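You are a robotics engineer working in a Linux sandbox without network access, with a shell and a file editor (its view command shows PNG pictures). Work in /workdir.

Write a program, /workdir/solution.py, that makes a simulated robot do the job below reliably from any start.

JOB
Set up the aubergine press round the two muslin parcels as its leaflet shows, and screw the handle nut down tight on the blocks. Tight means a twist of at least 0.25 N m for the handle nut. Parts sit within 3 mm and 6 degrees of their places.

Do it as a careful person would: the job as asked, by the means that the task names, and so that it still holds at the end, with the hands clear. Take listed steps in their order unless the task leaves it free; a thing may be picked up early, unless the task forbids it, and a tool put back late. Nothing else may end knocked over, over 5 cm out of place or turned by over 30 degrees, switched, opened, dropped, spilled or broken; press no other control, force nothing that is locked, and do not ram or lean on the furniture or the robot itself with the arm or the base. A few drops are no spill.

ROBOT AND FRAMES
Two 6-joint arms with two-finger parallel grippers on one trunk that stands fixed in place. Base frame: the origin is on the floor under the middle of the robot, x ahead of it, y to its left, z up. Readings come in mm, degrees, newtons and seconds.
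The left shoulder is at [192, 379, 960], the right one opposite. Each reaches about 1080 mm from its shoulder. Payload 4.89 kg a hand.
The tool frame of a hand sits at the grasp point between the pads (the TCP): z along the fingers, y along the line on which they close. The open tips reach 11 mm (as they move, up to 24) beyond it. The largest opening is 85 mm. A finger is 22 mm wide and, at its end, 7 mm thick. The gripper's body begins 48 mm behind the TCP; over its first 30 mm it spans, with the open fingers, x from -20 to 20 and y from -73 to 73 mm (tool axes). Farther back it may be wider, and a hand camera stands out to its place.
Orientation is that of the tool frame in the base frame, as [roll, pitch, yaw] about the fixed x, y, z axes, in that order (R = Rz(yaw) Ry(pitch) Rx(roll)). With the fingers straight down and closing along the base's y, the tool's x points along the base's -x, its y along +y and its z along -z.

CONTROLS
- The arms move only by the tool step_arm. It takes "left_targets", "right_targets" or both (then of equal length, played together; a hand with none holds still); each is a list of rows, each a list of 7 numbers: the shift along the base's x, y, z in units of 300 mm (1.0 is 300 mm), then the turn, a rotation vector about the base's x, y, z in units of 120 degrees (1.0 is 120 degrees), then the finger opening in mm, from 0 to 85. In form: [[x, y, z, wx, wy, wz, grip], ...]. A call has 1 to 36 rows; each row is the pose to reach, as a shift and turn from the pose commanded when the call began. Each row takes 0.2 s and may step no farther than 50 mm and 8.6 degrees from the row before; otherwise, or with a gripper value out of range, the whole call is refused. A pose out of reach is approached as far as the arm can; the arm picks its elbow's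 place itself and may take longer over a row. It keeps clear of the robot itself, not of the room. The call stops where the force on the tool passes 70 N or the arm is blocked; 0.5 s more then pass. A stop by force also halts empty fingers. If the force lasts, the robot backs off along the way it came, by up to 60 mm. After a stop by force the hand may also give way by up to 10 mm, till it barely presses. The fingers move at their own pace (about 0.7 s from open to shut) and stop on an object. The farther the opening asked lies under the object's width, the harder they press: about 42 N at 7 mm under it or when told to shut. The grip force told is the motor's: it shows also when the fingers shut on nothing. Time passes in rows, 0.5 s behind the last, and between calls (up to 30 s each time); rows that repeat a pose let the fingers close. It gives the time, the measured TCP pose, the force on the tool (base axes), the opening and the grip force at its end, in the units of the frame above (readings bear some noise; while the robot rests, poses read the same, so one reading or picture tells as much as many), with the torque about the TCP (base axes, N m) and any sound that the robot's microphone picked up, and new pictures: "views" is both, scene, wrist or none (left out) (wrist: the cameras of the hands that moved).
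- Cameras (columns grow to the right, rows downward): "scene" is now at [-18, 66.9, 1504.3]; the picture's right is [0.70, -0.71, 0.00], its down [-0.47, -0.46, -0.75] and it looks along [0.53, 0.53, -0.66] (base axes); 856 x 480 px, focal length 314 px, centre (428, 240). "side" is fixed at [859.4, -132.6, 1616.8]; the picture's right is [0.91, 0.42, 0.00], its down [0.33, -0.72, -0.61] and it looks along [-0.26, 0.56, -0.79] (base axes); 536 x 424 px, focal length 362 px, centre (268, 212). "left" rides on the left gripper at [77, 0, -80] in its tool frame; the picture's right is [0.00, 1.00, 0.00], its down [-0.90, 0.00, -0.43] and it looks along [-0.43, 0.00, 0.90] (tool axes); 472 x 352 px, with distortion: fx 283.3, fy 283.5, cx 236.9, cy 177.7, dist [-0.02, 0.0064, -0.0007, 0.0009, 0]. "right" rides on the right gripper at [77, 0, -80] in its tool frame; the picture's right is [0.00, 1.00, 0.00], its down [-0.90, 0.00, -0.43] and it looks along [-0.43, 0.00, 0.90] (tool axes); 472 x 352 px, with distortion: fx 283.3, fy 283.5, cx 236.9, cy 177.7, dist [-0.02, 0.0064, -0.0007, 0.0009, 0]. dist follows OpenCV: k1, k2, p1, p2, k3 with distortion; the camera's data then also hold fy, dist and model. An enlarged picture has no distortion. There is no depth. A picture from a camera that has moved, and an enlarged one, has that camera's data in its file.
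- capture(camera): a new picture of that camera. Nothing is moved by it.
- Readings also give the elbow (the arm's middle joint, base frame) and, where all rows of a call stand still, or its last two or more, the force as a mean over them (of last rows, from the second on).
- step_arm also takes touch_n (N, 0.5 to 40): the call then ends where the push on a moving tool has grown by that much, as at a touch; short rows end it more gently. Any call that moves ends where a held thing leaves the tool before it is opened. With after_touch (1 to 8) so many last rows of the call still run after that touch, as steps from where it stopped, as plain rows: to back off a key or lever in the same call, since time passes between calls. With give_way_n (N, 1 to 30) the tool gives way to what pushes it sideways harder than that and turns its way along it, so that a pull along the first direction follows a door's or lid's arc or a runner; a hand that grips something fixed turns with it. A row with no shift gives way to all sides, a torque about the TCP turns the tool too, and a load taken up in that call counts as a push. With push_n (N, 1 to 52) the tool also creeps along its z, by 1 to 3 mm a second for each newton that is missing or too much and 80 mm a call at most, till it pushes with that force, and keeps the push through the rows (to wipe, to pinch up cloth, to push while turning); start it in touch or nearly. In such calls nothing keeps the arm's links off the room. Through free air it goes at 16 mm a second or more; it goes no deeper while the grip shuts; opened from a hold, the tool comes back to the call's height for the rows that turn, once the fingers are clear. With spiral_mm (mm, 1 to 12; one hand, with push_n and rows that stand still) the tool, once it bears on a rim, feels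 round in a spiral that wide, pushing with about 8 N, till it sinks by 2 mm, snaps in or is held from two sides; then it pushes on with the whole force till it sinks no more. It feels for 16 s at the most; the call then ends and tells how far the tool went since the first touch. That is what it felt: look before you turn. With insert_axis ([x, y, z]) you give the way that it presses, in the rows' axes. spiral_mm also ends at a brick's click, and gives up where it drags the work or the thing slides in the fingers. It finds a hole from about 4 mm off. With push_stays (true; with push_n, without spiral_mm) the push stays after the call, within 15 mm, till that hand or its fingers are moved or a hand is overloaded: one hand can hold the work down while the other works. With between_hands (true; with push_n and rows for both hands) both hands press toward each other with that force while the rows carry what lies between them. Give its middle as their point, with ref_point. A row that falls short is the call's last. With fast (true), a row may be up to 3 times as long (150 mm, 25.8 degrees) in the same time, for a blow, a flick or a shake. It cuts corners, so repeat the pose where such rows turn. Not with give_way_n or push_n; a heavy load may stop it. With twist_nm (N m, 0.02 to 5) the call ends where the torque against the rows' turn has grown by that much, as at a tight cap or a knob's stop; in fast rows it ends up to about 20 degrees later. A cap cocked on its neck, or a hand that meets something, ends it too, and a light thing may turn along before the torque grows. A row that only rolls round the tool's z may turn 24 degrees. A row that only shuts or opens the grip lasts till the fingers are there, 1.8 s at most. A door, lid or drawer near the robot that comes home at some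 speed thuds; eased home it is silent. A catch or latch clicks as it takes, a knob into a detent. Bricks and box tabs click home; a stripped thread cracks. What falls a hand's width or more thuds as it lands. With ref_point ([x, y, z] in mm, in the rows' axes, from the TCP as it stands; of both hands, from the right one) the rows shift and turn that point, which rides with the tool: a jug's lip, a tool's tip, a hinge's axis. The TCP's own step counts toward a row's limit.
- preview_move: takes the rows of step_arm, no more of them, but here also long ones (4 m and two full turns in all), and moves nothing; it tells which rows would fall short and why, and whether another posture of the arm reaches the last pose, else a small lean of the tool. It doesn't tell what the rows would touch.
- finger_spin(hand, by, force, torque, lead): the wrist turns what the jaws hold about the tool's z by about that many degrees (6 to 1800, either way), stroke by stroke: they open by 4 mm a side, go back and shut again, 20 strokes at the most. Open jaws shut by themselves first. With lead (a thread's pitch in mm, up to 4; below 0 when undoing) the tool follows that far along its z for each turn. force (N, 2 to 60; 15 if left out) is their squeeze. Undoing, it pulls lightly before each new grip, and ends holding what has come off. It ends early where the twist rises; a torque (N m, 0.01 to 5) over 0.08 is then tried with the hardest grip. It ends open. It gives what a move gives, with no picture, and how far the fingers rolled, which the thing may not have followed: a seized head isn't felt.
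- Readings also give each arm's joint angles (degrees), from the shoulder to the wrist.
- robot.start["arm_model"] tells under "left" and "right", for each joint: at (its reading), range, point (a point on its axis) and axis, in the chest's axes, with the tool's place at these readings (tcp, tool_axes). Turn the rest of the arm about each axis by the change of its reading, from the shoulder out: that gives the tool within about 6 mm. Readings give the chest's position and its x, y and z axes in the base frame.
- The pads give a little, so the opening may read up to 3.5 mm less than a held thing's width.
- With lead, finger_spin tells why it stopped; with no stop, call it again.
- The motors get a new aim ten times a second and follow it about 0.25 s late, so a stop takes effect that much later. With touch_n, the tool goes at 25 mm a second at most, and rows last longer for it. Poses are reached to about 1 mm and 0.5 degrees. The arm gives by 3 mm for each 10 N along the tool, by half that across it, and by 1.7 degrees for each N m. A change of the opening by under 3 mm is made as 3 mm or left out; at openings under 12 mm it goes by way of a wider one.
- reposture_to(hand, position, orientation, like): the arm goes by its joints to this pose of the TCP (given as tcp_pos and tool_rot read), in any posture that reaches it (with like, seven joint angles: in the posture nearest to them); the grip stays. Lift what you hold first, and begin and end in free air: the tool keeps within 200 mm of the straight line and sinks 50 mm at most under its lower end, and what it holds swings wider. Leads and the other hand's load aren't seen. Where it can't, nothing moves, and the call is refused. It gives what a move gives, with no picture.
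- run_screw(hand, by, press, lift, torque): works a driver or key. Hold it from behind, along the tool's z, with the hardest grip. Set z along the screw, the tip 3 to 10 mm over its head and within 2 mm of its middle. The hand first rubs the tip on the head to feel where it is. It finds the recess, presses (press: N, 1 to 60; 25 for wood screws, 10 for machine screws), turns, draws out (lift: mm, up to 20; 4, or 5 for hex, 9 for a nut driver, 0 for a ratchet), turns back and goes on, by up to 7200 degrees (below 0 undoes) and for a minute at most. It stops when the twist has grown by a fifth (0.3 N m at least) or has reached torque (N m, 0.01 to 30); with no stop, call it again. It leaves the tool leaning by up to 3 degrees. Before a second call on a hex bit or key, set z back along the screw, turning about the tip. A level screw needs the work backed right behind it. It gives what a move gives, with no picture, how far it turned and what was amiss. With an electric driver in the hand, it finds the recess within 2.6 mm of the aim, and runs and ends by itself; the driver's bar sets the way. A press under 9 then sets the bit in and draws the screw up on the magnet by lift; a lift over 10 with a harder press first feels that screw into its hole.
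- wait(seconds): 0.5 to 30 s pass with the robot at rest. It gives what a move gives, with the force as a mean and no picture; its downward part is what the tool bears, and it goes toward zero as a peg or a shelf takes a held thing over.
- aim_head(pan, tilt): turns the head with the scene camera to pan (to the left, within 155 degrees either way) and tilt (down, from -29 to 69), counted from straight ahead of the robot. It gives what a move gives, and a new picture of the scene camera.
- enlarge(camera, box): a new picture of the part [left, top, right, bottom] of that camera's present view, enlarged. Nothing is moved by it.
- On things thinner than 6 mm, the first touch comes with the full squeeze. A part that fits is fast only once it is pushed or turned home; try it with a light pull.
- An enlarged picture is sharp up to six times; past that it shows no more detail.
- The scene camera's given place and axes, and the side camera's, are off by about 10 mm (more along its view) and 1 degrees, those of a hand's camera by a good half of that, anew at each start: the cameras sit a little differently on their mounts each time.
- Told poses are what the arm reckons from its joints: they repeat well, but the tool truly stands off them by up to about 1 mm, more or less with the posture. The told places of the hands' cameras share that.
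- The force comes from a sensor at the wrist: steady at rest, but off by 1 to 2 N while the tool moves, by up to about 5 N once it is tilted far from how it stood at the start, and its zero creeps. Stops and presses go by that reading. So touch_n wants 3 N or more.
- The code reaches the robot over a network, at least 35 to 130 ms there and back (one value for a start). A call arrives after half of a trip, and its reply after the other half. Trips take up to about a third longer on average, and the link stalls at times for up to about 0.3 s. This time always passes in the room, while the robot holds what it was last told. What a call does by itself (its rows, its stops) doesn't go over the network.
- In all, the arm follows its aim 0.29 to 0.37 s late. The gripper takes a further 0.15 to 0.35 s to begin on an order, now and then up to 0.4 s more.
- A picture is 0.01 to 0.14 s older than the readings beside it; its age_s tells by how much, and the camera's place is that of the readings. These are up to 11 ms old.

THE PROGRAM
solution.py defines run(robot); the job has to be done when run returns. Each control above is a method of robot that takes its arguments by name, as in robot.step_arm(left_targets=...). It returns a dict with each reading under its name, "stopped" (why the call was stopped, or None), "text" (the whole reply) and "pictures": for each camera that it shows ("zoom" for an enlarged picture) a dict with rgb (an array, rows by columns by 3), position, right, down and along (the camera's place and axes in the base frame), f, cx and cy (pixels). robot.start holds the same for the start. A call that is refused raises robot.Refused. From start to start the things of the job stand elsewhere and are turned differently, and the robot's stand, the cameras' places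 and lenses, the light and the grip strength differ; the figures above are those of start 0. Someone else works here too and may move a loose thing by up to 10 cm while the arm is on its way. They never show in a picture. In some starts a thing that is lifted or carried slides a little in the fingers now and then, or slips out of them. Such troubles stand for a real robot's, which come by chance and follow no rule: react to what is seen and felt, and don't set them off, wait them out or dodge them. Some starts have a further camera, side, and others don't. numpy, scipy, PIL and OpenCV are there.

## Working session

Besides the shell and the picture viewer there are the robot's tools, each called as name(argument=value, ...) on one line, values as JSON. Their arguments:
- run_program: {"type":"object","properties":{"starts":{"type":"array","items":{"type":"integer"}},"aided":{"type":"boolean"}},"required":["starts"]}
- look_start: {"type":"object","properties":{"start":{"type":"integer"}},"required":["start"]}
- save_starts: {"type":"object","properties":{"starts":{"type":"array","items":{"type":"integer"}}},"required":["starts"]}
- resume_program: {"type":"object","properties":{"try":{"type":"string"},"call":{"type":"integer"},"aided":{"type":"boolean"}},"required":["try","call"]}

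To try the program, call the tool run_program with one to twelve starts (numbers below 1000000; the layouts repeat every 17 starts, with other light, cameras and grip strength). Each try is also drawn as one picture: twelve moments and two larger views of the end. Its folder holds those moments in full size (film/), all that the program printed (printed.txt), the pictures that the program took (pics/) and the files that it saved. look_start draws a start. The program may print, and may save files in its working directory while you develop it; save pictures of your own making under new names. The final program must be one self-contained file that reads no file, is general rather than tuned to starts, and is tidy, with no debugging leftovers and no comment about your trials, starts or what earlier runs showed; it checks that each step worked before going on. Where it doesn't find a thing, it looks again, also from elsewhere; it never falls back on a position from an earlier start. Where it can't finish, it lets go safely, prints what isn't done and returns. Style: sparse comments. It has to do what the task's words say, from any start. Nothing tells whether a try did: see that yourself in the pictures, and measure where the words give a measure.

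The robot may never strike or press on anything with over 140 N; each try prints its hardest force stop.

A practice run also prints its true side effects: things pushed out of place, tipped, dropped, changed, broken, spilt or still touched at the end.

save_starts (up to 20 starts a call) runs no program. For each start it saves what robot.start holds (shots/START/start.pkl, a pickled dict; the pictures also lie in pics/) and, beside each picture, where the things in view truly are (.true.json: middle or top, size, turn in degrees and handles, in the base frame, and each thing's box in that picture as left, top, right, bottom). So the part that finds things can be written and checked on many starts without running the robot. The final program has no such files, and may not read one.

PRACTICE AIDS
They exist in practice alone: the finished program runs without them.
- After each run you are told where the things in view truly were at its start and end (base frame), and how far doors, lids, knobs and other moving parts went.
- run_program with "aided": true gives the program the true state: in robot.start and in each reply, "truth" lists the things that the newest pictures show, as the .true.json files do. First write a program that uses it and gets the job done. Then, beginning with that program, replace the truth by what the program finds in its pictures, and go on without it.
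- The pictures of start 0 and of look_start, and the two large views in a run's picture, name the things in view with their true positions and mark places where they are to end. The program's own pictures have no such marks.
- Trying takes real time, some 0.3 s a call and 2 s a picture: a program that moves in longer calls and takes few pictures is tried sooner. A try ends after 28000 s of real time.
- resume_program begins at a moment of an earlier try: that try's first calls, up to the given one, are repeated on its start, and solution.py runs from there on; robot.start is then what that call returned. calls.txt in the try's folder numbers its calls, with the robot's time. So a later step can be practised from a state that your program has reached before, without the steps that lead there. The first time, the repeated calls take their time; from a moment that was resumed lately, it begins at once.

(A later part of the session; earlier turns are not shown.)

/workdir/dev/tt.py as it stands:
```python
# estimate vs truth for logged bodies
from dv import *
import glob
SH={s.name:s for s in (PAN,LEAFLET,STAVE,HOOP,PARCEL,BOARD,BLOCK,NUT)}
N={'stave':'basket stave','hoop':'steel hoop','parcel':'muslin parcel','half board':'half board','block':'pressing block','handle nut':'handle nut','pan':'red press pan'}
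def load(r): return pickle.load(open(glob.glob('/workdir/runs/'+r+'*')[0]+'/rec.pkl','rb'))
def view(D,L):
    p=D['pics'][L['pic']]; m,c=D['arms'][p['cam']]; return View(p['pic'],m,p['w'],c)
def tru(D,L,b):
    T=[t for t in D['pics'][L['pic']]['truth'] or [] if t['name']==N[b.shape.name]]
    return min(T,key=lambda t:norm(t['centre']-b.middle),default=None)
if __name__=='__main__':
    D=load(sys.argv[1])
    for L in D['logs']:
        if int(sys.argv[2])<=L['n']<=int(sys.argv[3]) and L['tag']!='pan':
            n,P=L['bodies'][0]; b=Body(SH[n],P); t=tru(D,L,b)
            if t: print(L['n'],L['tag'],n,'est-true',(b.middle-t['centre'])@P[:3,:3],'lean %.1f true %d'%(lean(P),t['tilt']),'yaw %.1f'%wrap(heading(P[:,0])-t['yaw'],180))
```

```bash
cd /workdir; sed -n 420,600p src/f_job.py; cat src/c_search.py
```

```text
        grasp = HUB_GRASP

        def target():
            return at(*self.pan.pose[:2, 3], nut.pose[2, 3], heading(nut.pose[:, 0])) @ grasp.pose

        for _ in range(2):
            posture = arm.posture(raised(target(), 28), 8.0)
            if posture is None or posture.roll > 15:
                nut.pose = nut.pose @ turn(z=180)
        above, now = raised(target(), 28), arm.posture(arm.pose, 5.0)
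        if now and posture and norm((arm.pose - above)[:3, 3]) < 8 and lean(arm.pose) < 2:
            arm.roll(arm.posture(above, 8.0).roll - now.roll)
        else:
            arm.travel(above, self.obstacles(), grasp.width + 13)
        view, others = arm.look(apply(self.pan.pose, prism(arc(90), 0, 150))), self.things(nut)
        self.check_press(view)
        tries = [Body(NUT, nut.pose @ turn(z=yaw)) for yaw in range(-90, 90, 10)]
        for seen in tries:
            fit(seen, [view], on_level(seen, 1, 5, 1), others, (3, 1.5, 1))
        seen = max(tries, key=lambda body: support(body, [view], others))
        log("nut", untwist(inv(nut.pose) @ seen.pose), seen.pose[2, 3] - TABLE, support(seen, [view], others), view=view, bodies=[seen])
        if support(seen, [view], others) < 0.4:
            raise Trouble("the nut isn't seen on the spindle")
        nut.pose = seen.pose
        arm.lower(target(), 24, slow=0)
        if arm.pose[2, 3] > target()[2, 3] + 3:
            raise Trouble("the fingers don't get down to the nut's hub")
        arm.grip(grasp.width - 9)
        if not arm.gripping or abs(arm.width - grasp.width) > 3:
            raise Trouble("the fingers have no hold on the nut")

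    def pull_tight(self, arm, zero):
        """Turns on in small steps, reading the twist at rest; gives the greatest."""
        twists = [0.0]
        for count in range(28):
            posture = arm.posture(arm.pose, 5.0)
            if max(twists) >= TWIST_AIM or posture is None or posture.roll > 160 or count > 10 > 70 * max(twists):
                break
            arm.play([arm.pose @ turn(z=angle) for angle in (1.5, 3, 3, 3)], twist_nm=0.5)
            twists.append(arm.torque[2] - zero)
        log("tight", np.array(twists), arm.width, arm.stopped)
        return max(twists)

    def screw_down(self):
        nut = self.built[len(STEPS) - 1]
        poses = [at(*nut.pose[:3, 3], yaw) @ HUB_GRASP.pose for yaw in (0, 120, 240)]
        arm = min(self.ready, key=lambda a: min(strain(a, pose, 28) for pose in poses))
        self.employ(arm)
        twists = []
        for _ in range(30):
            self.grip_nut(arm, nut)
            zero, hold = arm.torque[2], inv(arm.pose) @ nut.pose
            if not arm.roll(min(180, 130 - arm.posture(arm.pose, 5.0).roll), 15, push_n=4, twist_nm=0.15):
                twists.append(self.pull_tight(arm, zero))
            nut.pose = arm.pose @ hold
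            log("turn", nut.pose[2, 3] - TABLE, arm.force, arm.torque, zero, arm.stopped)
            arm.grip(arm.width + 13)
            arm.rise(28)
            if twists and twists[-1] >= TWIST_AIM or sum(twist >= TWIST_ENOUGH for twist in twists) > 1:
                if nut.pose[2, 3] - TABLE > NUT_SEAT + 4:
                    raise Trouble("the nut binds above the blocks")
                self.tight = True
                return
        raise Trouble("the nut doesn't come tight")

    def free_hand(self, arm):
        """After a trouble: stands what the hand still holds where it is safe, and lifts the hand."""
        arm.read(self.robot.wait(seconds=0.5))
        if arm.load is None:
            arm.grip(max(arm.opening, arm.width + 10))
        elif not arm.gripping:
            self.doubts.append(arm.held.middle)
            arm.load = None
        if arm.pose[2, 3] < TABLE + 230:
            arm.rise(40)
        if arm.load is not None:
            shape, start = arm.load.shape, self.plan.start
            goals = [start] if Body(shape, start).heights[0] < TRAY + 1 else []
            goals += [at(*spot, TABLE, yaw) @ shift(*-shape.middle[:2]) for spot in self.free_spots(shape)
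                      for yaw in range(0, 360, 45)]
            goals = [goal for goal in goals if strain(arm, goal @ inv(arm.load.pose), 60) < 5
                     and arm.clearance(goal @ inv(arm.load.pose), self.obstacles(), arm.width + RELEASE) > 0
                     and all(Body(shape, goal).gap(body) > 1 for body in self.obstacles())]
            if not goals:
                raise Trouble(f"there is no place for the {shape.name}")
            self.shunned[arm, "set down"] += 1
            self.set_down(arm, goals[5 * (self.shunned[arm, "set down"] - 1) % len(goals)], self.shunned[arm, "set down"] % 2 == 0)

    def advance(self):
        """Does the next thing that is still to do."""
        todo = [k for k in range(len(STEPS)) if k not in self.built]
        if self.frame is None or not self.ready:
            self.find_press(first=int(self.frame is not None))
            for arm in self.arms:
                self.calibrate(arm)
            if not self.ready:
                raise Trouble("no hand camera gets a good look at the pan")
        elif not self.surveyed:
            self.survey()
            self.surveyed = True
            for shape in KIT:
                self.seek(shape)
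        elif self.doubts:
            self.look_round(self.doubts.pop())
        elif len(todo) > 2 and self.bend_over(self.pan.pose) < 27:
            self.fetch_press()
        elif todo:
            self.plan, direct = self.choose(todo[0])
            arm = self.plan.arm
            log("plan", todo[0], self.plan.body, arm.name, lean(self.plan.grasp.pose), self.plan.grasp.width, self.plan.opening, self.plan.cost, "direct" if direct else "RELAY %s" % self.plan.goal[:2, 3])
            self.shunned[arm, id(self.plan.grasp)] += 1
            self.take(self.plan)
            if direct:
                self.put(arm, todo[0], self.plan.goal)
                self.inspect(arm, todo[0])
                self.shunned.clear()
            else:
                self.set_down(arm, self.plan.goal)
        else:
            self.screw_down()

    def work(self):
        """Works until the press is tight or one step has failed too often."""
        failures, trouble = Counter(), None
        for _ in range(120):
            if self.tight or failures[len(self.built)] > 8:
                break
            try:
                for arm in self.arms if trouble else ():
                    self.free_hand(arm)
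                trouble = None
                checkpoint(self)
                self.advance()
            except (Trouble, self.robot.Refused) as error:
                trouble = error
                failures[len(self.built)] += 1
                log("TROUBLE", str(error)[:200])
                if isinstance(error, Lost):
                    self.doubts.append(error.body.middle)
        return trouble

    def finish(self):
        """Lets go of anything still held, on whatever lies under it, and draws the arms back."""
        for arm in self.arms:
            for action in (self.free_hand, self.put_down_here, self.park):
                try:
                    action(arm)
                except (Trouble, self.robot.Refused) as error:
                    print("While clearing the hands:", error)

    def put_down_here(self, arm):
        if arm.load is not None:
            arm.lower(raised(arm.pose, TABLE - 2 - arm.held.heights[0]), 400, touch=5)
            self.let_go(arm)


def run(robot):
    job = Job(robot)
    trouble = job.work()
    job.finish()
    if job.tight:
        print("The press is set up and its nut is tight.")
    else:
        todo = Counter(step.shape.name for k, step in enumerate(STEPS) if k not in job.built)
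        print("Not done:", *(f"{count} x {name} to set," for name, count in todo.items()), "the nut to tighten.")
        print("The last trouble:", trouble)


# ---------------------------------------------------------------- finding things

def ground(centre, half, step, z):
    axis = np.arange(-half, half + step / 2, step)
    x, y = np.meshgrid(axis + centre[0], axis + centre[1])
    return np.dstack([x, y, np.full_like(x, z)])


def overlay(image, points, weights, step):
    """For each cell of a grid, the weighted sum of the image at the points round it."""
    cells = np.round(points[:, :2] / step).astype(int)
    half = abs(cells).max()
    kernel = np.zeros((2 * half + 1, 2 * half + 1), np.float32)
    np.add.at(kernel, (cells[:, 1] + half, cells[:, 0] + half), weights)
    return cv2.filter2D(image.astype(np.float32), -1, kernel, borderType=cv2.BORDER_CONSTANT)


def edge_field(views, grid, step):
    """The direction of the pictures' edges on a level grid, as complex numbers of twice their angle."""
    total, count = 0, 0
    for view in views:
        tone = sample(view.tone, view.project(grid)[0])
        square = ((cv2.Sobel(tone, -1, 0, 1) - 1j * cv2.Sobel(tone, -1, 1, 0)) ** 2).sum(-1) / (8 * step) ** 2
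        framed = view.frames(grid)
        total, count = total + framed * square / (abs(square) + 2), count + framed
    return gaussian_filter(total / np.maximum(count, 1), 0.7)


def from_above(shape, rest):
    """The edges and the top face that a shape shows from straight above."""
    eye = 3000 * UP
    edges = moved_edges(rest, shape.edges)
    edges = edges[facing(edges, eye)[0] & ~shape.hides(apply(inv(rest), edges[:, :3]), apply(inv(rest), eye))]
    heights = np.arange(0.5, min(Body(shape, rest).heights[1], 110), 2.0)
    cells = np.stack([ground((0, 0), 90, 3, z).reshape(-1, 3) for z in heights], 1)
    inside = Body(shape, rest).distance(cells.reshape(-1, 3)).reshape(cells.shape[:2]) < -0.2
    tops = np.c_[cells[:, 0, :2], (inside * heights).max(1)]
    return edges, tops[inside.any(1)]


def search(shape, views, centre, half, floor=TRAY, rest=np.eye(4), count=4, step=1.5):
    """The likeliest poses of a shape that rests on a level floor, by its outline and colour."""
    edges, face = from_above(shape, rest)
    levels = np.round(edges[:, 2] / 6)
    fields = {k: edge_field(views, ground(centre, half, step, floor + edges[levels == k, 2].mean()), step)
              for k in np.unique(levels) if (levels == k).mean() > 0.08}
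    grid = ground(centre, half, step, floor + np.median(face[:, 2]))
    colour = sum(v.matches(grid, shape.tint) for v in views) / np.maximum(sum(v.frames(grid) for v in views), 1)
    yaws = np.arange(0, shape.period, min(9.0, 240 / shape.radius))
    scores = []
    for yaw in yaws:
        turned = moved_edges(turn(z=yaw), edges)
        along = (turned[:, 3] + 1j * turned[:, 4]) ** 2 / len(edges)
        lines = sum(overlay(part(field), turned[levels == k], part(along[levels == k]), step)
                    for k, field in fields.items() for part in (np.real, np.imag))
        scores.append(lines * overlay(colour, apply(turn(z=yaw), face), 1 / len(face), step))
    best, which = np.max(scores, 0), np.argmax(scores, 0)
    peaks = np.argwhere((best == maximum_filter(best, 9)) & (best > 0.06))
    peaks = sorted(map(tuple, peaks), key=lambda cell: -best[cell])[:count]
    return [Body(shape, at(*grid[cell][:2], floor, yaws[which[cell]]) @ rest) for cell in peaks]


def likeness(body, rest, views, others=()):
    """From 0 to 1: how well a resting body's edges and colour agree with the views."""
    face = apply(body.pose @ inv(rest), from_above(body.shape, rest)[1])
    colour = sum(v.matches(face, body.shape.tint).sum() for v in views) / max(sum(v.frames(face).sum() for v in views), 1)
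    return colour * support(body, views, others)


def bare_table(points, views, bodies=()):
    """For each point, how many views show bare table there and how many something else."""
    shown = np.array([v.shows(points, bodies) for v in views])
    plain = np.array([norm(v.chroma(points) - v.cast, axis=1) < 20 for v in views])
    return (shown & plain).sum(0), (shown & ~plain).sum(0)


def settle(body, views, others=()):
    """Puts a body down on the table or on a tray, whichever lies round it."""
    low = body.heights[0]
    grid = ground(body.middle, body.shape.radius + 8, 3, low + 1).reshape(-1, 3)
    table, tray = bare_table(grid[abs(body.distance(grid) - 5) < 2.5], views, [body, *others])
    body.pose = raised(body.pose, (TABLE if table.sum() > 0.8 * tray.sum() else TRAY) - low)


def colours(view, points):
    """Hue, saturation and value at the points' places in the view; all zero outside it."""
    pixels, _ = view.project(points)
    hsv = cv2.cvtColor(sample(view.rgb, pixels).reshape(-1, 1, 3) / 255, cv2.COLOR_RGB2HSV)
    inside = ((pixels >= 0) & (pixels <= view.size - 1)).all(-1)
    hue, saturation, value = np.moveaxis(hsv.reshape(points.shape) * inside[..., None], -1, 0)
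    return wrap(hue), saturation, value


def is_red(view, points):
    hue, saturation, _ = colours(view, points)
    return (abs(hue + 5) < 15) & (saturation > 0.22)


def spot_pan(view, centre, half):
    """The middle of the best red disc of the pan's size, or None."""
    step = max(1.5, half / 250)
    grid = ground(centre, half, step, TABLE + PLATFORM)
    radius = norm(ground((0, 0), 110, step, 0), axis=2)
    disc, ring = radius < 86, (radius > 88) & (radius < 110)
    kernel = (disc / disc.sum() - ring / ring.sum()).astype(np.float32)
    score = cv2.filter2D(is_red(view, grid).astype(np.float32), -1, kernel, borderType=cv2.BORDER_CONSTANT)
    return grid.reshape(-1, 3)[score.argmax(), :2] if score.max() > 0.5 else None


def spot_outline(view, image, rim, pan, ahead):
    """The pose, about so far ahead of the pan, at which the image is brighter inside a rim than outside it."""
    best, found = 0.45, None
    for yaw in heading(pan) - 90 + np.arange(-42, 43, 2):
        places = apply(at(*pan, TABLE, yaw), ground((0, ahead), 180, 5, 0).reshape(-1, 3))
        inner, outer = (sample(image, view.project(places[:, None] + apply(turn(z=yaw), rim(margin)))[0])
                        for margin in (-8, 8))
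        score = np.tanh(4 * np.log(inner / outer)).mean(1)
        if score.max() > best:
            best, found = score.max(), at(*places[score.argmax()], yaw)
    return found


def spot_leaflet(view, pan):
    """The leaflet is a pale sheet that leans back behind the pan."""
    def rim(margin):
        points = [(x, -margin) for x in np.linspace(-195, 195, 14)]
        points += [(side * (210 + margin), s) for side in (-1, 1) for s in np.linspace(20, 280, 7)]
        return [(x, 0.5 * s, 0.866 * s) for x, s in points]
    return spot_outline(view, view.rgb[..., 0] + 5, rim, pan, 260)


def spot_table(view, pan):
    """The table is bluer than what lies before it and beside it."""
    def rim(margin):
        points = [(x, -FRONT - 5 - 3 * margin, 0) for x in np.linspace(-600, 600, 20)]
        return points + [(side * (HALF_WIDTH + 2 * margin), y, 0) for side in (-1, 1) for y in range(-150, 300, 50)]
    return spot_outline(view, (view.rgb[..., 2] + 5) / (view.rgb[..., 0] + 5), rim, pan, 0)


def sight_pan(view, near):
    """The pan as a camera that may sit askew has it, but for eighths of a turn; None if it isn't there."""
    centre = spot_pan(view, near, 190)
    if centre is None:
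        return None
    tries = [pan for z in (-12, -6, 0, 6, 12) for pan in search(PAN, [view], centre, 120, TABLE + z, count=1)]
    for pan in tries:
        fit(pan, [view], np.diag([5, 5, 8, 1, 1, 2]), windows=(2, 1.5, 1, 0.8))
    pan = max(tries, key=lambda p: support(p, [view]), default=None)
    return pan if pan and support(pan, [view]) > 0.72 else None


def turn_to_spout(sightings):
    """Turns the sighted pans by eighths to the yaw that has red at the spout's place and a rib across."""
    first = heading(sightings[0][1].pose[:, 0])
    merit = np.zeros(8)
    for view, pan in sightings:
        pan.pose = pan.pose @ turn(z=45 * round(wrap(first - heading(pan.pose[:, 0])) / 45))
        for k in range(8):
            turned = Body(PAN, pan.pose @ turn(z=45 * k))
            merit[k] += is_red(view, apply(turned.pose, box(-6, 6, -99, -92, 22, 23))).mean() + 8 * support(turned, [view])
    for _, pan in sightings:
        pan.pose = pan.pose @ turn(z=45 * merit.argmax())


def solve_mount(sightings):
    """The hand camera's mount and the pan's pose from several sightings; None if they disagree."""
    turn_to_spout(sightings)
    terms = []
    for view, pan in sightings:
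        fit(pan, [view], np.diag([2, 2, 2, 0.5, 0.5, 1]), windows=(1, 0.8))
        spread = inv(normal_equations(view, pan, (), 0.8)[0]) + np.diag([0.25, 0.25, 0.25, 0.08, 0.08, 0.08]) ** 2
        terms.append((view.told, inv(view.pose) @ pan.pose, np.linalg.cholesky(inv(spread)).T))

    def errors(x):
        pose = inv(at(x[6], x[7], TABLE, x[8]))
        return np.concatenate([w @ untwist(pose @ told @ twist(x[:6]) @ seen) for told, seen, w in terms]
                              + [x[:6] / [6, 6, 6, 0.6, 0.6, 0.6]])

    x = np.r_[np.zeros(6), pan.pose[:2, 3], heading(pan.pose[:, 0])]
    x = least_squares(errors, least_squares(errors, x).x, loss="cauchy", f_scale=2).x
    if abs(errors(x)).max() > 8:
        return None
    return twist(x[:6]), at(x[6], x[7], TABLE, x[8])


def table_colour(sightings):
    ring = np.vstack([prism(arc(radius), 0, 0) for radius in (100, 110, 120)])
    return np.median(np.vstack([v.chroma(apply(p.pose, ring))[v.shows(apply(p.pose, ring), [p])]
                                for v, p in sightings]), axis=0)
```

```bash
cd /workdir; cat dev/rec.py dev/build.sh dev/ed.py dev/mv.py dev/ch.py dev/ih.py; ls runs | tail; ls runs/017_start15 | head -20
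```

```text
import pickle, time as _time
from PIL import Image
class Rec:
    """Dev wrapper: records pictures."""
    def __init__(s,r): s.r=r; s.Refused=r.Refused; s.start=r.start; s.pics=[]; s.tag=''; s.last=r.start; s.n=0; s.logs=[]; s.k=0; s.calls=[]
    def __getattr__(s,k):
        f=getattr(s.r,k)
        def g(**kw):
            s.n+=1
            o=f(**kw)
            if 'left_tcp_pos' in o: s.last=o
            s.calls.append((s.n,k,kw,{a:b for a,b in o.items() if a not in('pictures','truth')}))
            if o.get('truth'): s.truth=o['truth']
            if o.get('stopped') and 'as much as was asked' not in o['stopped']: log('  STOP',o['stopped'][:150])
            if k not in('capture','enlarge'):
                snd=[l for l in o['text'].split('\n') if 'sound' in l.lower() or 'heard' in l.lower()]
                if snd: log('  SOUND',*snd)
            else:
                c=kw['camera']; s.pics.append(dict(pic=list(o['pictures'].values())[0],cam=c,tag=s.tag,n=s.n,wide=k=='capture' and c in HANDS,truth=o.get('truth'),w=s.last.get(c+'_gripper_width')))
            return o
        return g
    def save(s,**extra):
        pickle.dump(dict(pics=s.pics,logs=s.logs,calls=s.calls,**extra),open('rec.pkl','wb'))
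np.set_printoptions(precision=2,suppress=True,linewidth=200)
def pl(b): return '%s(%.1f,%.1f,%.1f|%.1f lean %.1f)'%(b.shape.name,*b.middle,heading(b.pose[:,0]),lean(b.pose))
SH={s.name:s for s in (PAN,ROOM,LEAFLET,STAVE,HOOP,PARCEL,BOARD,BLOCK,NUT)}
def pk(b): return b and (b.shape.name,b.pose.copy())
def unpk(t): return t and Body(SH[t[0]],t[1])
def draw(v,bodies,k=1,col=(0,255,0)):
    im=cv2.resize(v.rgb.astype(np.uint8),None,fx=k,fy=k,interpolation=cv2.INTER_CUBIC)
    for b in bodies:
        e=moved_edges(b.pose,b.shape.edges); e=e[facing(e,v.pose[:3,3])[0]]
        e=e[v.shows(e[:,:3],[o for o in bodies if o.shape is not LEAFLET])]
        for u in (v.project(e[:,:3])[0]+.5)*k-.5: cv2.circle(im,(int(u[0]*16),int(u[1]*16)),9,col,-1,cv2.LINE_AA,4)
    return im
REC=None
def log(tag,*a,view=None,bodies=()):
    o=[pl(x) if isinstance(x,Body) else '%.2f'%x if isinstance(x,(float,np.floating)) else x[:24] if isinstance(x,str) and x.startswith('stopped in row') and tag!='  STOP' else x for x in a]
    with open('log.txt','a') as f: print('%4d %4.0fs'%(REC.n,REC.last['time']),tag,*o,file=f)
    if view is not None:
        REC.logs.append(dict(tag=tag,n=REC.n,pic=len(REC.pics)-1,bodies=[pk(b) for b in bodies]))
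        Image.fromarray(draw(view,bodies)).save('v%04d_%s.jpg'%(REC.n,tag.split()[0]),quality=92)
def checkpoint(J):
    pickle.dump(dict(n=REC.n,start={x:REC.start[x] for x in REC.start if x!='truth'},pan=pk(J.pan),fixtures=[pk(b) for b in J.fixtures],loose=[pk(b) for b in J.loose],built={k:pk(b) for k,b in J.built.items()},
        arms=[(a.mount,a.cast,a.calibrated,a.opening) for a in J.arms],st={a:getattr(J,a) for a in('frame','surveyed','refuted','doubts')},
        views=[(p['pic'],p['cam'],p['w']) for p in REC.pics if p.get('wide')][-9:]),open('ck%04d.pkl'%REC.n,'wb'))
    log('=== ck',len(J.built))
def restore(robot,path):
    global REC
    D=pickle.load(open(path,'rb'))
    REC=Rec(robot); REC.start=D['start']; REC.n=D['n']; J=Job(REC); REC.last=D['start']
    J.pan=unpk(D['pan']); J.fixtures=[unpk(b) for b in D.get('fixtures') or [D['leaflet']]]; J.loose=[unpk(b) for b in D['loose']]; J.built={k:unpk(b) for k,b in D['built'].items()}
    J.__dict__.update(D['st'])
    r=REC.wait(seconds=0.5)
    for a,t in zip(J.arms,D['arms']): a.mount,a.cast,a.calibrated,a.opening=t; a.read(r)
    A={a.name:a for a in J.arms}
    J.views=[View(p,A[c].mount,w,A[c].cast) for p,c,w in D['views']]
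    REC.pics=[dict(pic=p,cam=c,w=w,wide=True,n=0,tag='',truth=None) for p,c,w in D['views']]
    return J
def judge(T):
    p=[t for t in T if 'pan' in t['name']]
    if not p: return 'no pan'
    P=at(*p[0]['centre'][:2],TABLE,p[0]['yaw'])@shift(0,8.5,0); o={}
    N={'muslin parcel':(PARCEL,(0,25.7,26)),'basket stave':(STAVE,(0,0,50)),'steel hoop':(HOOP,(0,0,9.5)),'half board':(BOARD,(0,26.6,13)),'pressing block':(BLOCK,(0,0,12)),'handle nut':(NUT,(0,0,18.25))}
    for t in T:
        if t['name'] in N:
            sh,c=N[t['name']]; G=[P@g for s in STEPS if s.shape is sh for g in s.places]
            if sh is PARCEL: G=[g@shift(0,-.8,0) for g in G]
            if sh is NUT: G=[P@shift(z=NUT_SEAT)]
            d=min(norm(apply(g,c)-t['centre']) for g in G)
            a=0 if sh in ROUND else min(abs(wrap(heading(g[:,0])-t['yaw'])) for g in G if norm(apply(g,c)-t['centre'])<d+.1)
            o.setdefault(sh.name[:6],[]).append('%.1f/%.0f'%(d,max(a,t['tilt'])))
    return '; '.join(k+' '+' '.join(v) for k,v in o.items())
def drive(J):
    import traceback
    try:
        t=J.work()
        try:
            a=min(J.ready,key=lambda a:norm((a.pose-J.pan.pose)[:3,3])); a.rise(60); REC.truth=None; v=a.look(apply(J.pan.pose,prism(arc(100),0,150))); log('end',view=v,bodies=[J.pan,*J.built.values()])
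            if REC.truth: print(judge(REC.truth)); log('JUDGE',judge(REC.truth))
        except Exception as e: print('judge',repr(e))
        J.finish()
        print('tight' if J.tight else 'NOT DONE %s'%t,len(J.built),'t=%.0f'%REC.last['time'],[l.split('TROUBLE')[1].strip()[:44] for l in open('log.txt') if 'TROUBLE' in l])
    except Exception: print(traceback.format_exc()[-900:])
    finally: REC.save(arms={a.name:(a.mount,a.cast) for a in J.arms})
def run(robot):
    global REC
    if RESUME: return drive(restore(robot,RESUME))
    REC=Rec(robot); drive(Job(REC))
RESUME=None
#!/bin/bash
# build.sh [extra test file]
cd /workdir; cat src/[a-y]_*.py > dev/sol.py; cat dev/sol.py $1 > solution.py
def sub(f,a,b):
    f='/workdir/'+f; s=open(f).read(); assert s.count(a)==1,(f,s.count(a),a); open(f,'w').write(s.replace(a,b))
def cut(f,a,b,new):
    f='/workdir/'+f; s=open(f).read(); i=s.index(a); j=s.index(b,i) if b else len(s); open(f,'w').write(s[:i]+new+s[j:])
A,B,C,D,E,F=['src/'+n+'.py' for n in('a_shapes','b_vision','c_search','d_arm','e_grasps','f_job')]
import sys,glob;sys.path.insert(0,'/workdir/dev')
from mont import *
d=glob.glob('/workdir/runs/'+sys.argv[1]+'*')[0]; a,b=int(sys.argv[2]),int(sys.argv[3]); pat=sys.argv[4] if len(sys.argv)>4 else ''
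F=[f for f in sorted(glob.glob(d+'/v*.jpg')) if a<=int(f.split('/v')[-1][:4])<=b and any(p in f.split('/')[-1] for p in pat.split(','))]
ims=[]
for f in F:
    im=np.array(Image.open(f)); cv2.putText(im,f.split('/')[-1][1:-4],(4,16),0,.55,(255,255,0),2); ims.append(im)
mont(ims,min(len(ims),3 if len(ims)<=9 else 4))
# changes of true poses of things in the press, and of held things
from tt import *
D=load(sys.argv[1]); lo,hi=(int(a) for a in sys.argv[2:4]) if len(sys.argv)>2 else (0,9999)
known=[]; P=None
for p in D['pics']:
    if not p['truth']: continue
    pan=[t for t in p['truth'] if 'pan' in t['name']]
    if pan:
        Q=inv(at(*pan[0]['centre'][:2],TABLE,pan[0]['yaw'])@shift(0,8.5,0)); yaw=pan[0]['yaw']
        if P is not None and abs(Q-P).max()>0.01 and lo<=p['n']<=hi: print(p['n'],'PAN',pan[0]['centre'],yaw)
        P=Q
    if P is None: continue
    o=[]
    for t in p['truth']:
        c=apply(P,t['centre'])
        if 'pan' in t['name'] or norm(c[:2])>75 or c[2]>{'muslin':54,'basket':65,'steel ':112,'half b':96,'pressi':116}.get(t['name'][:6],0): continue
        s=np.r_[c,wrap(t['yaw']-yaw),t['tilt']]
        old=[k for k in known if k[0]==t['name'] and norm(k[1][:3]-c)<15]
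        if old:
            d=s-old[0][1]; d[3]=wrap(d[3])
            if norm(d[:3])<1.3 and abs(d[3:]).max()<1.5 or 'hoop' in t['name'] and norm(d[:3])<1.3: continue
            old[0][1]=s
        else: known.append([t['name'],s])
        o.append(('~' if old else '+')+t['name'].split()[-1]+' %.1f,%.1f,%.0f y%d t%d'%tuple(s))
    if o and lo<=p['n']<=hi: print(p['n'],'; '.join(o))
# true in-hand changes and summary of a run
from tt import *
import re
for r in sys.argv[1:]:
    D=load(r); txt=open(glob.glob('/workdir/runs/'+r+'*')[0]+'/log.txt').read().split('\n'); ref=None; out=[]
    for L in D['logs']:
        if L['tag'] not in('look','hold','seat'): continue
        n,P=L['bodies'][0]; b=Body(SH[n],P); t=tru(D,L,b); T=View(D['pics'][L['pic']]['pic']).tool
        l=[x for x in txt if x.startswith('%4d '%L['n']) and ' %s '%L['tag'] in x][0]
        s=l.split(']')[-1].split(); s=s[0] if L['tag']!='seat' else s[-1]
        if L['tag']=='look':
            if ref is None or ref[0]!='look': out.append('\n%d %s'%(L['n'],n[:6]))
            ref=['look',t and apply(inv(T),t['centre'])]; out.append('L'+s[1:]); continue
        d=''
        if t:
            c=apply(inv(T),t['centre'])
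            if ref[1] is not None and (norm((c-ref[1])[::2])>1.6 or t['tilt']>1): d='<%.0f,%.0f,%.0f t%d>'%(*(c-ref[1]),t['tilt'])
            e=b.middle-t['centre']
            if norm(e)>1.9: d+='!%.1f'%norm(e)
        ref[0]='hold'; out.append(L['tag'][0].upper()+s[1:]+d)
    print(r,*out)
014_start1
014_start9
015_start1
015_start9
016_start3
016_start4
017_start15
017_start4
017_start5
017_start7
calls.txt
ck0000.pkl
ck0030.pkl
ck0044.pkl
ck0059.pkl
ck0073.pkl
ck0088.pkl
ck0102.pkl
ck0116.pkl
ck0131.pkl
ck0145.pkl
ck0159.pkl
ck0171.pkl
ck0177.pkl
ck0207.pkl
ck0216.pkl
ck0222.pkl
ck0241.pkl
ck0248.pkl
ck0282.pkl
```

```bash
cd /workdir; cut -c1-190 runs/017_start15/log.txt | grep -v "found" | sed -n 1,400p | awk '$1>=140' | head -130
```

```text
 140  297s hold [ 0.04  0.08  0.   -0.   -0.02 -0.  ] 0.80 12.00
 140  297s pan [-0.27 -0.27 -0.18] 0.95
 141  301s set [-0.48  0.04 -0.07 -0.34 -0.    0.26] [-1.2 -0.1  5.2] [-0.04  0.07  0.04] None
 142  301s pan [ 0.16 -0.05  0.  ] 0.93
 142  301s seat [ 0.22 -0.19  0.  ] 0.31 height 0.50 0.79
 145  305s pan [-0.2   0.22  0.2 ] 0.92
 145  305s   other 2 [-0.59 -0.29 -0.03] 3.24 0.94
 145  305s   other 3 [-0.65 -0.51  0.01] 1.82 1.00
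 145  305s   other 4 [-0.24 -1.17  0.01] 0.29 0.92
 145  305s   other 5 [ 0.57 -0.68  0.  ] 1.13 0.81
 145  305s placed 6 [0.16 0.01 0.03] 0.46 0.94
 145  305s === ck 7
 145  305s plan 7 stave(986.5,271.7,790.0|90.3 lean 0.0) left 30.00 32 48 9.80 direct
 147  310s look stave(986.0,272.1,790.0|90.7 lean 0.0) [-0.45  0.49 -0.  ] 0.92
 148  314s down [-0.39  0.04  0.22  0.04 -0.   -0.11] [1.4 1.5 0.4] None
 149  314s look stave(986.5,271.9,790.0|90.7 lean 0.0) [ 0.48 -0.24 -0.  ] 1.00
 150  316s grip 32.10 28.90 [ 1.3  1.4 -0.1]
 152  318s hold [ 0.13 -0.26  0.04 -0.15  0.03  0.03] 0.95 32.10
 154  324s hold [ 0.25  0.01  0.01  0.01 -0.02 -0.02] 0.68 32.10
 154  324s pan [-0.33  0.41  0.01] 0.91
 155  328s set [-1.22 -0.04 -2.83 -0.08 -0.23 -0.14] [-1.5 -2.1  0.5] [ 0.2  -0.16  0.05] stopped in row 17 (left 
 156  328s pan [ 0.24 -0.3   0.1 ] 0.87
 156  328s seat [ 0.21 -0.06  0.  ] 0.27 height 3.08 0.80
 159  332s pan [-0.34  0.17 -0.21] 0.90
 159  332s   other 2 [-0.55 -0.27 -0.05] 5.08 0.94 WRONG
 159  332s   other 3 [-0.64 -0.75  0.01] 0.81 0.93
 159  332s   other 4 [ 0.11 -0.99  0.  ] 0.63 0.69
 159  332s   other 5 [ 0.25 -0.61  0.01] 0.65 0.92
 159  332s   other 6 [-0.16  0.2  -0.01] 0.21 0.85
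 159  332s placed 7 [-0.44 -0.08  0.02] 0.29 0.92
 159  332s === ck 7
 159  332s plan 2 stave(714.9,-27.5,801.5|91.8 lean 0.1) right 0.00 12 24 1.72 direct
 162  342s look stave(714.9,-27.3,801.5|95.2 lean 0.1) [-0.05  0.23  0.  ] 0.85
 163  346s down [ 0.48 -0.05  0.24  0.17  0.31 -0.1 ] [-0.1  0.1 -0.1] None
 164  346s look stave(715.4,-26.8,801.5|96.1 lean 0.1) [0.48 0.45 0.  ] 0.82
 165  349s grip 12.00 31.30 [-0.2  0.3 -0.3]
 166  350s   STOP stopped in row 4 (right hand): the held thing left the tool; the commanded pose is now the measured one
 167  350s TROUBLE the stave slipped out
 171  356s === ck 7
 177  366s find_pan pan(767.5,-13.5,812.5|-173.5 lean 0.0) 0.77
 177  366s === ck 7
 177  366s plan 2 stave(914.2,205.4,795.0|92.4 lean 0.0) left 30.00 32 48 8.16 direct
 180  383s look stave(913.5,205.6,795.0|92.1 lean 0.0) [-0.69  0.22 -0.  ] 0.80
 181  387s down [-0.49  0.38 -0.28  0.13  0.1   0.05] [1.2 1.6 0. ] None
 182  387s look stave(914.0,205.4,795.0|91.9 lean 0.0) [ 0.57 -0.27 -0.  ] 0.79
 183  389s grip 32.10 27.80 [1.1 1.4 0. ]
 185  390s hold [ 0.06 -0.16  0.02 -0.09  0.03  0.03] 0.90 32.10
 187  394s hold [-0.01 -0.24  0.09 -0.13  0.02  0.02] 0.93 32.10
 187  394s pan [ 0.15 -1.44  0.17] 0.93
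 188  397s set [ -7.23   0.35 -12.54  -0.13  -0.11   0.2 ] [0.7 1.4 0.5] [-0.23  0.18 -0.06] stopped in row 12 (left 
 189  397s pan [-0.46  0.02 -0.03] 0.86
 189  397s seat [-0.48  0.31 14.45] 0.24 height 14.45 0.46
 191  399s hold [-0.03 -0.02  0.03 -0.01  0.    0.  ] 0.41 32.10
 191  399s pan [0.29 0.14 0.08] 0.90
 192  401s set [ -7.02  -0.34 -12.47   0.3   -0.02   0.07] [1.1 1.4 1. ] [-0.17  0.13 -0.05] stopped in row 8 (left h
 193  419s spiral [ -8.12   0.52 -10.12   0.05  -0.12   0.33] [-0.4  4.3  7.8] None
 194  419s pan [-0.32  0.02 -0.12] 0.84
 194  419s seat [ 1.78  0.62 13.15] 0.26 height 13.15 0.33
 196  420s hold [-0.12  0.01  0.    0.    0.01  0.01] 0.30 32.10
 196  420s pan [ 0.23 -0.1  -0.01] 0.87
 197  423s set [ -6.63  -0.76 -11.36  -0.26  -0.11  -0.05] [1.4 1.5 0.9] [-0.23  0.22 -0.04] stopped in row 9 (left h
 198  428s   STOP stopped in row 2 (left hand): it sank and bears again, or is held from two sides; the commanded pose is now the measured one
 198  428s spiral [ 0.49 -1.2  -5.06 -0.51 -0.32  0.2 ] [0.8 1.7 1. ] stopped in row 2 (left h
 199  428s pan [-0.05 -0.1  -0.06] 0.87
 199  428s seat [-2.61 -0.99  0.  ] 0.64 height 4.35 0.34
 202  432s pan [0.03 0.23 0.26] 0.90
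 202  432s   other 3 [ 0.66 -0.29  0.  ] 1.35 0.91
 202  432s   other 4 [ 0.78 -0.2   0.02] 1.00 0.95
 202  432s   other 5 [ 0.39 -0.25  0.01] 1.36 0.93
 202  432s   other 6 [ 0.5   0.54 -0.02] 0.63 0.98
 202  432s   other 7 [-0.07  0.04  0.01] 0.62 0.77
 202  432s placed 2 [-2.69 -1.87  0.  ] 0.50 0.45 WRONG
 202  432s TROUBLE the stave sits wrong
 207  439s === ck 7
 207  439s plan 2 stave(711.9,-28.7,801.5|96.7 lean 0.5) right 0.00 12 28 0.41 direct
 210  448s look stave(712.7,-28.4,801.5|96.2 lean 0.5) [ 0.84  0.36 -0.  ] 0.26
 211  450s TROUBLE the stave isn't where it was
 216  457s === ck 7
 222  465s find_pan pan(766.8,-13.6,812.5|-173.7 lean 0.0) 0.76
 222  465s gone stave(786.3,-234.5,761.0|168.6 lean 90.0)
 222  465s === ck 7
 222  465s plan 2 stave(943.5,193.3,795.0|103.4 lean 0.0) left 20.00 12 28 3.08 direct
 225  478s look stave(944.1,192.6,795.0|104.0 lean 0.0) [ 0.57 -0.63 -0.  ] 0.98
 226  482s down [-0.09  1.25 -0.51 -0.02 -0.    0.23] [ 0.3 -1.   0. ] None
 227  482s look stave(943.8,192.4,795.0|104.1 lean 0.0) [-0.3  -0.28  0.  ] 0.91
 228  485s grip 12.00 31.30 [ 0.2 -0.8 -0.3]
 230  486s hold [-0.07 -1.03  0.01 -0.02  0.03 -0.06] 0.78 12.00
 232  490s hold [ 0.   -0.   -0.   -0.01  0.   -0.01] 0.40 12.90
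 232  490s pan [-0.26  0.21  0.37] 0.41
 232  490s TROUBLE the pan isn't where it was
 236  498s hold [ 0.01 -0.05 -0.01  0.06 -0.    0.07] 0.76 12.00
 237  503s set_down [-0.25 -0.88  0.02 -0.25  0.03  0.33] [ 0.3 -0.3  0.1] stopped in row 19 (left 
 241  509s === ck 7
 248  523s find_pan pan(767.3,-13.5,812.5|-173.4 lean 0.0) 0.79
 248  523s gone stave(944.4,193.2,795.0|103.4 lean 0.0)
 248  523s === ck 7
 248  523s plan 2 stave(942.9,195.2,795.0|103.7 lean 0.0) left 20.00 12 28 3.17 direct
 252  538s look stave(941.5,195.2,795.0|103.6 lean 0.0) [-1.36  0.09  0.  ] 0.98
 253  542s down [ 0.06 -0.43 -0.89  0.07  0.1   0.09] [ 0.9 -0.4  0. ] None
 254  542s look stave(941.6,195.4,795.0|103.9 lean 0.0) [0.05 0.15 0.  ] 0.98
 255  544s grip 12.00 31.00 [ 0.4 -0.6 -0.4]
 257  546s hold [ 0.02 -0.3   0.    0.01 -0.01  0.02] 0.77 12.00
 259  550s hold [-0.02 -0.52 -0.01  0.01 -0.    0.02] 0.80 12.90
 259  550s pan [-0.83 -0.9   0.14] 0.70
 260  552s set [ 10.85   6.43 -23.11  -1.44  -0.21  -0.49] [-3.9 -0.6  1.8] [0.15 0.55 0.09] stopped in row 5 (left h
 261  552s pan [-0.08 -0.14 -0.11] 0.84
 261  552s seat [-8.13 -3.12 25.6 ] 1.65 height 25.60 0.71
 263  553s hold [ 0.04  0.    0.   -0.   -0.03 -0.01] 0.60 14.10
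 263  553s pan [-0.16 -0.04  0.02] 0.86
 264  555s set [ 14.91   7.46 -30.28  -2.41  -0.11  -1.13] [-3.2 -0.8 -0.7] [0.13 0.5  0.05] stopped in row 3 (left h
 265  573s spiral [ 13.52   7.24 -22.06  -2.71  -0.32  -0.86] [-3.9  0.5  6.4] None
 266  573s pan [-0.12 -0.19  0.14] 0.84
 266  573s seat [-9.74 -5.58 25.07] 2.88 height 25.07 0.53
 268  575s hold [ 0.01 -0.12  0.    0.01 -0.    0.02] 0.51 13.20
 268  575s pan [0.19 0.1  0.15] 0.87
 269  576s set [ 10.73   3.53 -23.09  -1.88  -0.14  -0.4 ] [-2.5 -1.   0.9] [0.16 0.31 0.05] stopped in row 4 (left h
 270  594s spiral [ 12.81   3.52 -21.47  -0.67  -0.03  -1.53] [0.4 1.4 7.2] None
 271  594s pan [ 0.01  0.09 -0.03] 0.86
 271  594s seat [-4.35 -5.13 24.44] 1.80 height 24.44 0.49
 272  595s TROUBLE the stave doesn't go into its place
 277  609s hold [-0.   -0.36  0.    0.    0.    0.01] 0.53 12.90
 278  613s set_down [-0.77 -0.07  6.54  0.03  0.26 -0.02] [1.  0.8 1.3] stopped in row 15 (left 
 282  619s === ck 7
 290  636s find_pan pan(767.9,-13.7,812.5|-173.2 lean 0.0) 0.65
 290  636s gone block(708.7,-209.2,757.0|90.5 lean 0.0)
 290  636s gone block(709.3,-261.2,757.0|90.4 lean 0.0)
 290  636s === ck 7
 290  636s plan 2 stave(637.3,25.2,746.0|5.8 lean 90.0) left 40.00 32 48 9.12 direct
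 294  654s look stave(637.9,26.7,746.0|-173.5 lean 90.0) [ 0.55  1.55 -0.  ] 1.00
 295  657s down [ 0.37 -0.48 -0.55  0.21 -0.1   0.08] [ 0.3 -2.9 -0.7] None
```

```bash
cd /workdir/dev; python ch.py 017_start15; python ih.py 017_start15
```

```text
5 PAN [768.0, -12.0, 813.0] -173.0
56 +parcel 0.2,25.7,52 y0 t0
70 +parcel 1.0,-24.7,52 y-180 t0
73 ~parcel -0.7,26.8,52 y2 t0
85 +stave 53.4,0.1,62 y-91 t0
99 +stave 38.0,38.2,62 y135 t0
113 +stave -0.3,55.0,62 y179 t0
128 +stave -38.6,38.5,62 y-136 t0
142 +stave -54.3,0.2,62 y90 t0
156 +stave -38.9,-38.0,62 y-45 t0
189 ~stave 48.5,0.7,62 y-90 t7; ~parcel -1.9,-24.4,52 y-180 t0
194 ~stave 47.5,0.8,63 y-90 t8; ~parcel -3.7,27.2,52 y1 t0
199 ~stave 48.5,0.7,63 y-90 t6
202 ~stave 51.6,1.3,62 y-90 t3
232 ~stave 47.5,0.8,62 y-90 t8
236 ~stave 50.5,0.4,62 y-90 t4
259 PAN [769.0, -12.0, 813.0] -173.0
259 ~stave 48.5,0.7,62 y-90 t9
261 ~stave 47.5,0.8,63 y-90 t9; ~parcel -4.1,-25.1,52 y-178 t0
271 ~stave -57.3,0.6,62 y90 t5; ~parcel -5.7,27.5,52 y0 t0
277 ~stave -40.3,40.8,62 y-135 t4; ~stave 41.3,40.8,62 y135 t5; ~parcel -4.9,-24.0,52 y-176 t0; ~parcel -6.5,28.6,52 y3 t0
321 ~stave 39.1,39.1,62 y135 t1
326 ~stave 40.2,40.0,62 y135 t2; ~stave 60.3,-1.8,65 y85 t20; ~parcel -7.4,29.7,52 y5 t0
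331 ~stave 41.3,40.8,62 y135 t4; ~stave 60.4,-0.8,65 y85 t22
361 ~stave 59.4,-0.7,65 y85 t24
371 ~parcel -8.5,28.8,52 y7 t0
403 ~stave -39.0,-39.0,62 y-45 t2
408 ~parcel -4.1,-25.1,52 y-174 t0; ~parcel -8.4,29.8,52 y9 t0
413 ~stave -40.1,-39.8,62 y-45 t4
017_start15 
47 parcel L.99 L.95 H.86 H.90 S.90 
61 parcel L.99 L.99 H.97 H.92 S.91 
76 stave L.94 L.95 H.84 H.97 S.94 
90 stave L.96 L.94 H.84 H.88 S.84 
104 stave L.98 L.97 H.85 H.94 S.90 
118 stave L.90 L.88 H.98 H.87 S.87 
133 stave L.95 L.92 H.79 H.80 S.79 
147 stave L.92 L.00 H.95 H.68<2,1,2 t0>!2.8 S.80<2,2,2 t0> 
162 stave L.85 L.82 L.80 L.79 H.90 H.93 S.46<4,-0,-2 t7>!3.3 H.41<4,0,-3 t7>!3.8 S.33<4,-0,-4 t8>!4.8 H.30<4,-0,-4 t9>!4.7 S.34<4,0,-5 t10>!8.2 
210 stave L.26 L.98 L.91 H.78 H.40<1,-1,-0 t5> H.76 
252 stave L.98 L.98 H.77 H.80<-1,2,-0 t6>!2.7 S.71<-2,7,1 t13>!7.1 H.60<-2,6,1 t11>!6.4 S.53<-3,6,4 t12>!8.1 H.51<-4,5,4 t11>!7.8 S.49<-4,9,7 t15>!12.7 H.53<16,16,13 t32>!26.4 
294 stave L.00 L.86 H.89<-0,0,0 t90> H.81 
312 stave L.00 L.94 H.90 H.52<-1,-2,0 t6>!2.6 S.37<-1,-11,0 t17>!11.6 H.42<-1,-11,1 t16>!11.5 S.49<-1,-10,4 t15>!11.7 H.48<-1,-9,4 t14>!10.7 S.45<-1,-11,7 t15>!13.8 H.34<-1,-8,9 t11>!12.1 
351 stave L.93 L.86 H.81<-0,0,-0 t90>!2.2 H.52<1,-1,-4 t173>!3.9 S.42<5,0,-9 t163>!9.7 H.48<5,1,-9 t163>!10.0 S.41<4,2,5 t23>!9.3 H.39<4,0,-9 t164>!9.2 S.25<3,-0,5 t23>!8.7 H.27<6,0,-10 t73>!11.2 
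393 stave L.00 L.00 H.87<0,-1,1 t90> H.51<1,-1,-3 t173>!3.3 S.36<5,-2,-9 t163>!10.1 H.40<6,-2,-9 t163>!10.6 S.48<7,-1,5 t23>!9.4 H.37<4,-1,-9 t164>!10.3 S.21<6,-1,5 t23>!8.6 H.22<5,-0,-10 t164>!11.1
```

```bash
cd /workdir; grep -c fetch runs/017_start15/log.txt; grep -n -B6 -A2 "farther" runs/017_start15/log.txt | cut -c1-220; echo; cut -c1-190 runs/017_start4/log.txt | grep -v "found" | sed -n 1,48p; cd dev;  python ch.py 017_start4
```

```text
0
251- 290  636s plan 2 stave(637.3,25.2,746.0|5.8 lean 90.0) left 40.00 32 48 9.12 direct
252- 294  654s look stave(637.9,26.7,746.0|-173.5 lean 90.0) [ 0.55  1.55 -0.  ] 1.00
253- 295  657s down [ 0.37 -0.48 -0.55  0.21 -0.1   0.08] [ 0.3 -2.9 -0.7] None
254- 296  657s look stave(637.8,26.6,746.0|-173.4 lean 90.0) [-0.04 -0.09  0.  ] 0.86
255- 297  660s grip 32.10 28.30 [ 0.2 -2.6 -0.4]
256- 299  661s hold [-0.01  0.17 -0.05  0.1  -0.06 -0.05] 0.89 32.10
257: 300  661s TROUBLE row 4 steps farther than a row can; nothing moved
258- 305  673s hold [ 0.    0.06 -0.03  0.03 -0.04 -0.03] 0.81 32.10
259- 306  677s set_down [-0.21 -0.09  0.52 -0.17 -0.08 -0.05] [ 0.4 -2.2 -0.2] stopped in row 18 (left 

   0    0s === ck 0
  13   31s cal left [-1.75  1.41 -7.98  0.31  0.56  0.2 ] pan(828.6,48.1,812.5|-82.7 lean 0.0)
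  28   67s cal right [ -0.32   0.56 -15.03   0.17  -0.15   0.21] pan(828.0,46.7,812.5|-82.9 lean 0.0)
  28   67s === ck 0
  42   96s === ck 0
  42   96s plan 0 parcel(930.0,-305.4,771.0|-78.5 lean 0.0) right 12.00 34.50 50.50 6.27 direct
  45  117s look parcel(930.4,-305.3,771.0|-79.4 lean 0.0) [0.39 0.08 0.  ] 0.95
  46  120s down [-0.12 -0.24 -0.13  0.21  0.1   0.05] [0.5 1.1 0.6] None
  47  120s look parcel(930.1,-304.5,771.0|-79.2 lean 0.0) [-0.27  0.84  0.  ] 0.93
  48  123s grip 34.00 35.20 [0.4 0.8 0.4]
  50  124s hold [ 0.05  1.01 -0.    0.05  0.01  0.11] 0.75 34.00
  52  128s hold [-0.05  0.13  0.06  0.02  0.06  0.01] 0.86 34.00
  52  128s pan [-0.49 -0.12 -0.3 ] 0.67
  53  131s set [ 0.33 -0.26 -0.71 -0.12 -0.27  0.06] [ 0.5 -0.2  0.4] [0.05 0.06 0.03] stopped in row 12 (right
  54  131s pan [-0.33 -0.3   0.31] 0.72
  54  131s seat [ 0.38 -0.48  0.  ] 0.53 height 0.32 0.88
  57  135s pan [ 0.39  0.58 -0.13] 0.77
  57  135s placed 0 [-0.11 -0.9   0.08] 0.43 0.84
  57  135s === ck 1
  57  135s plan 1 parcel(911.7,-167.4,771.0|82.5 lean 0.0) right 12.00 34.50 50.50 2.27 direct
  59  137s look parcel(911.2,-168.1,771.0|82.6 lean 0.0) [-0.5  -0.66  0.  ] 0.99
  60  141s down [ 0.31 -0.75 -0.36  0.01 -0.3   0.06] [ 0.6 -0.6  0.8] None
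  61  141s look parcel(911.4,-167.5,771.0|82.4 lean 0.0) [0.21 0.56 0.  ] 0.85
  62  143s grip 34.00 34.80 [ 0.2 -0.5  1.1]
  64  144s hold [ 0.01  0.25  0.02  0.02 -0.04 -0.07] 0.66 34.00
  66  148s hold [-0.01  0.09  0.02  0.04 -0.04 -0.14] 0.68 34.00
  66  148s pan [ 0.3   0.71 -0.02] 0.81
  67  152s set [ 0.15 -0.5  -0.57 -0.13 -0.07 -0.36] [-0.4  0.9  4.1] [-0.06  0.11  0.01] None
  68  152s pan [-0.44 -0.12  0.17] 0.73
  68  152s seat [ 0.78 -0.18  0.  ] 0.17 height 0.35 0.65
  71  156s pan [ 0.55 -0.38 -0.11] 0.81
  71  156s   other 0 [ 2.26 -1.6   0.  ] 1.35 0.84 WRONG
  71  156s placed 1 [0.55 0.47 0.13] 1.03 0.83
  71  156s === ck 1
  71  156s TROUBLE no parcel can be brought to its place
  76  165s === ck 1
  83  178s find_pan pan(828.9,47.9,812.5|-82.5 lean 0.0) 0.82
  83  178s gone stave(890.7,348.6,795.0|15.4 lean 0.0)
  83  178s === ck 1
  89  193s find_pan pan(828.5,48.0,812.5|-82.7 lean 0.0) 0.81
  89  193s gone parcel(864.8,49.4,791.5|-84.4 lean 0.0)
  89  193s === ck 1
 102  223s gone stave(811.5,-180.6,795.0|92.8 lean 0.0)
 109  243s find_pan pan(828.8,48.2,812.5|-82.7 lean 0.0) 0.78
 137  314s TROUBLE no parcel can be brought to its place
 141  322s === ck 1
 148  334s find_pan pan(828.7,48.1,812.5|-82.5 lean 0.0) 0.81
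 148  334s === ck 1
54 +parcel 1.2,25.6,52 y0 t0
68 +parcel 1.0,-24.7,52 y-179 t0
71 ~parcel 1.4,27.6,52 y3 t0
```

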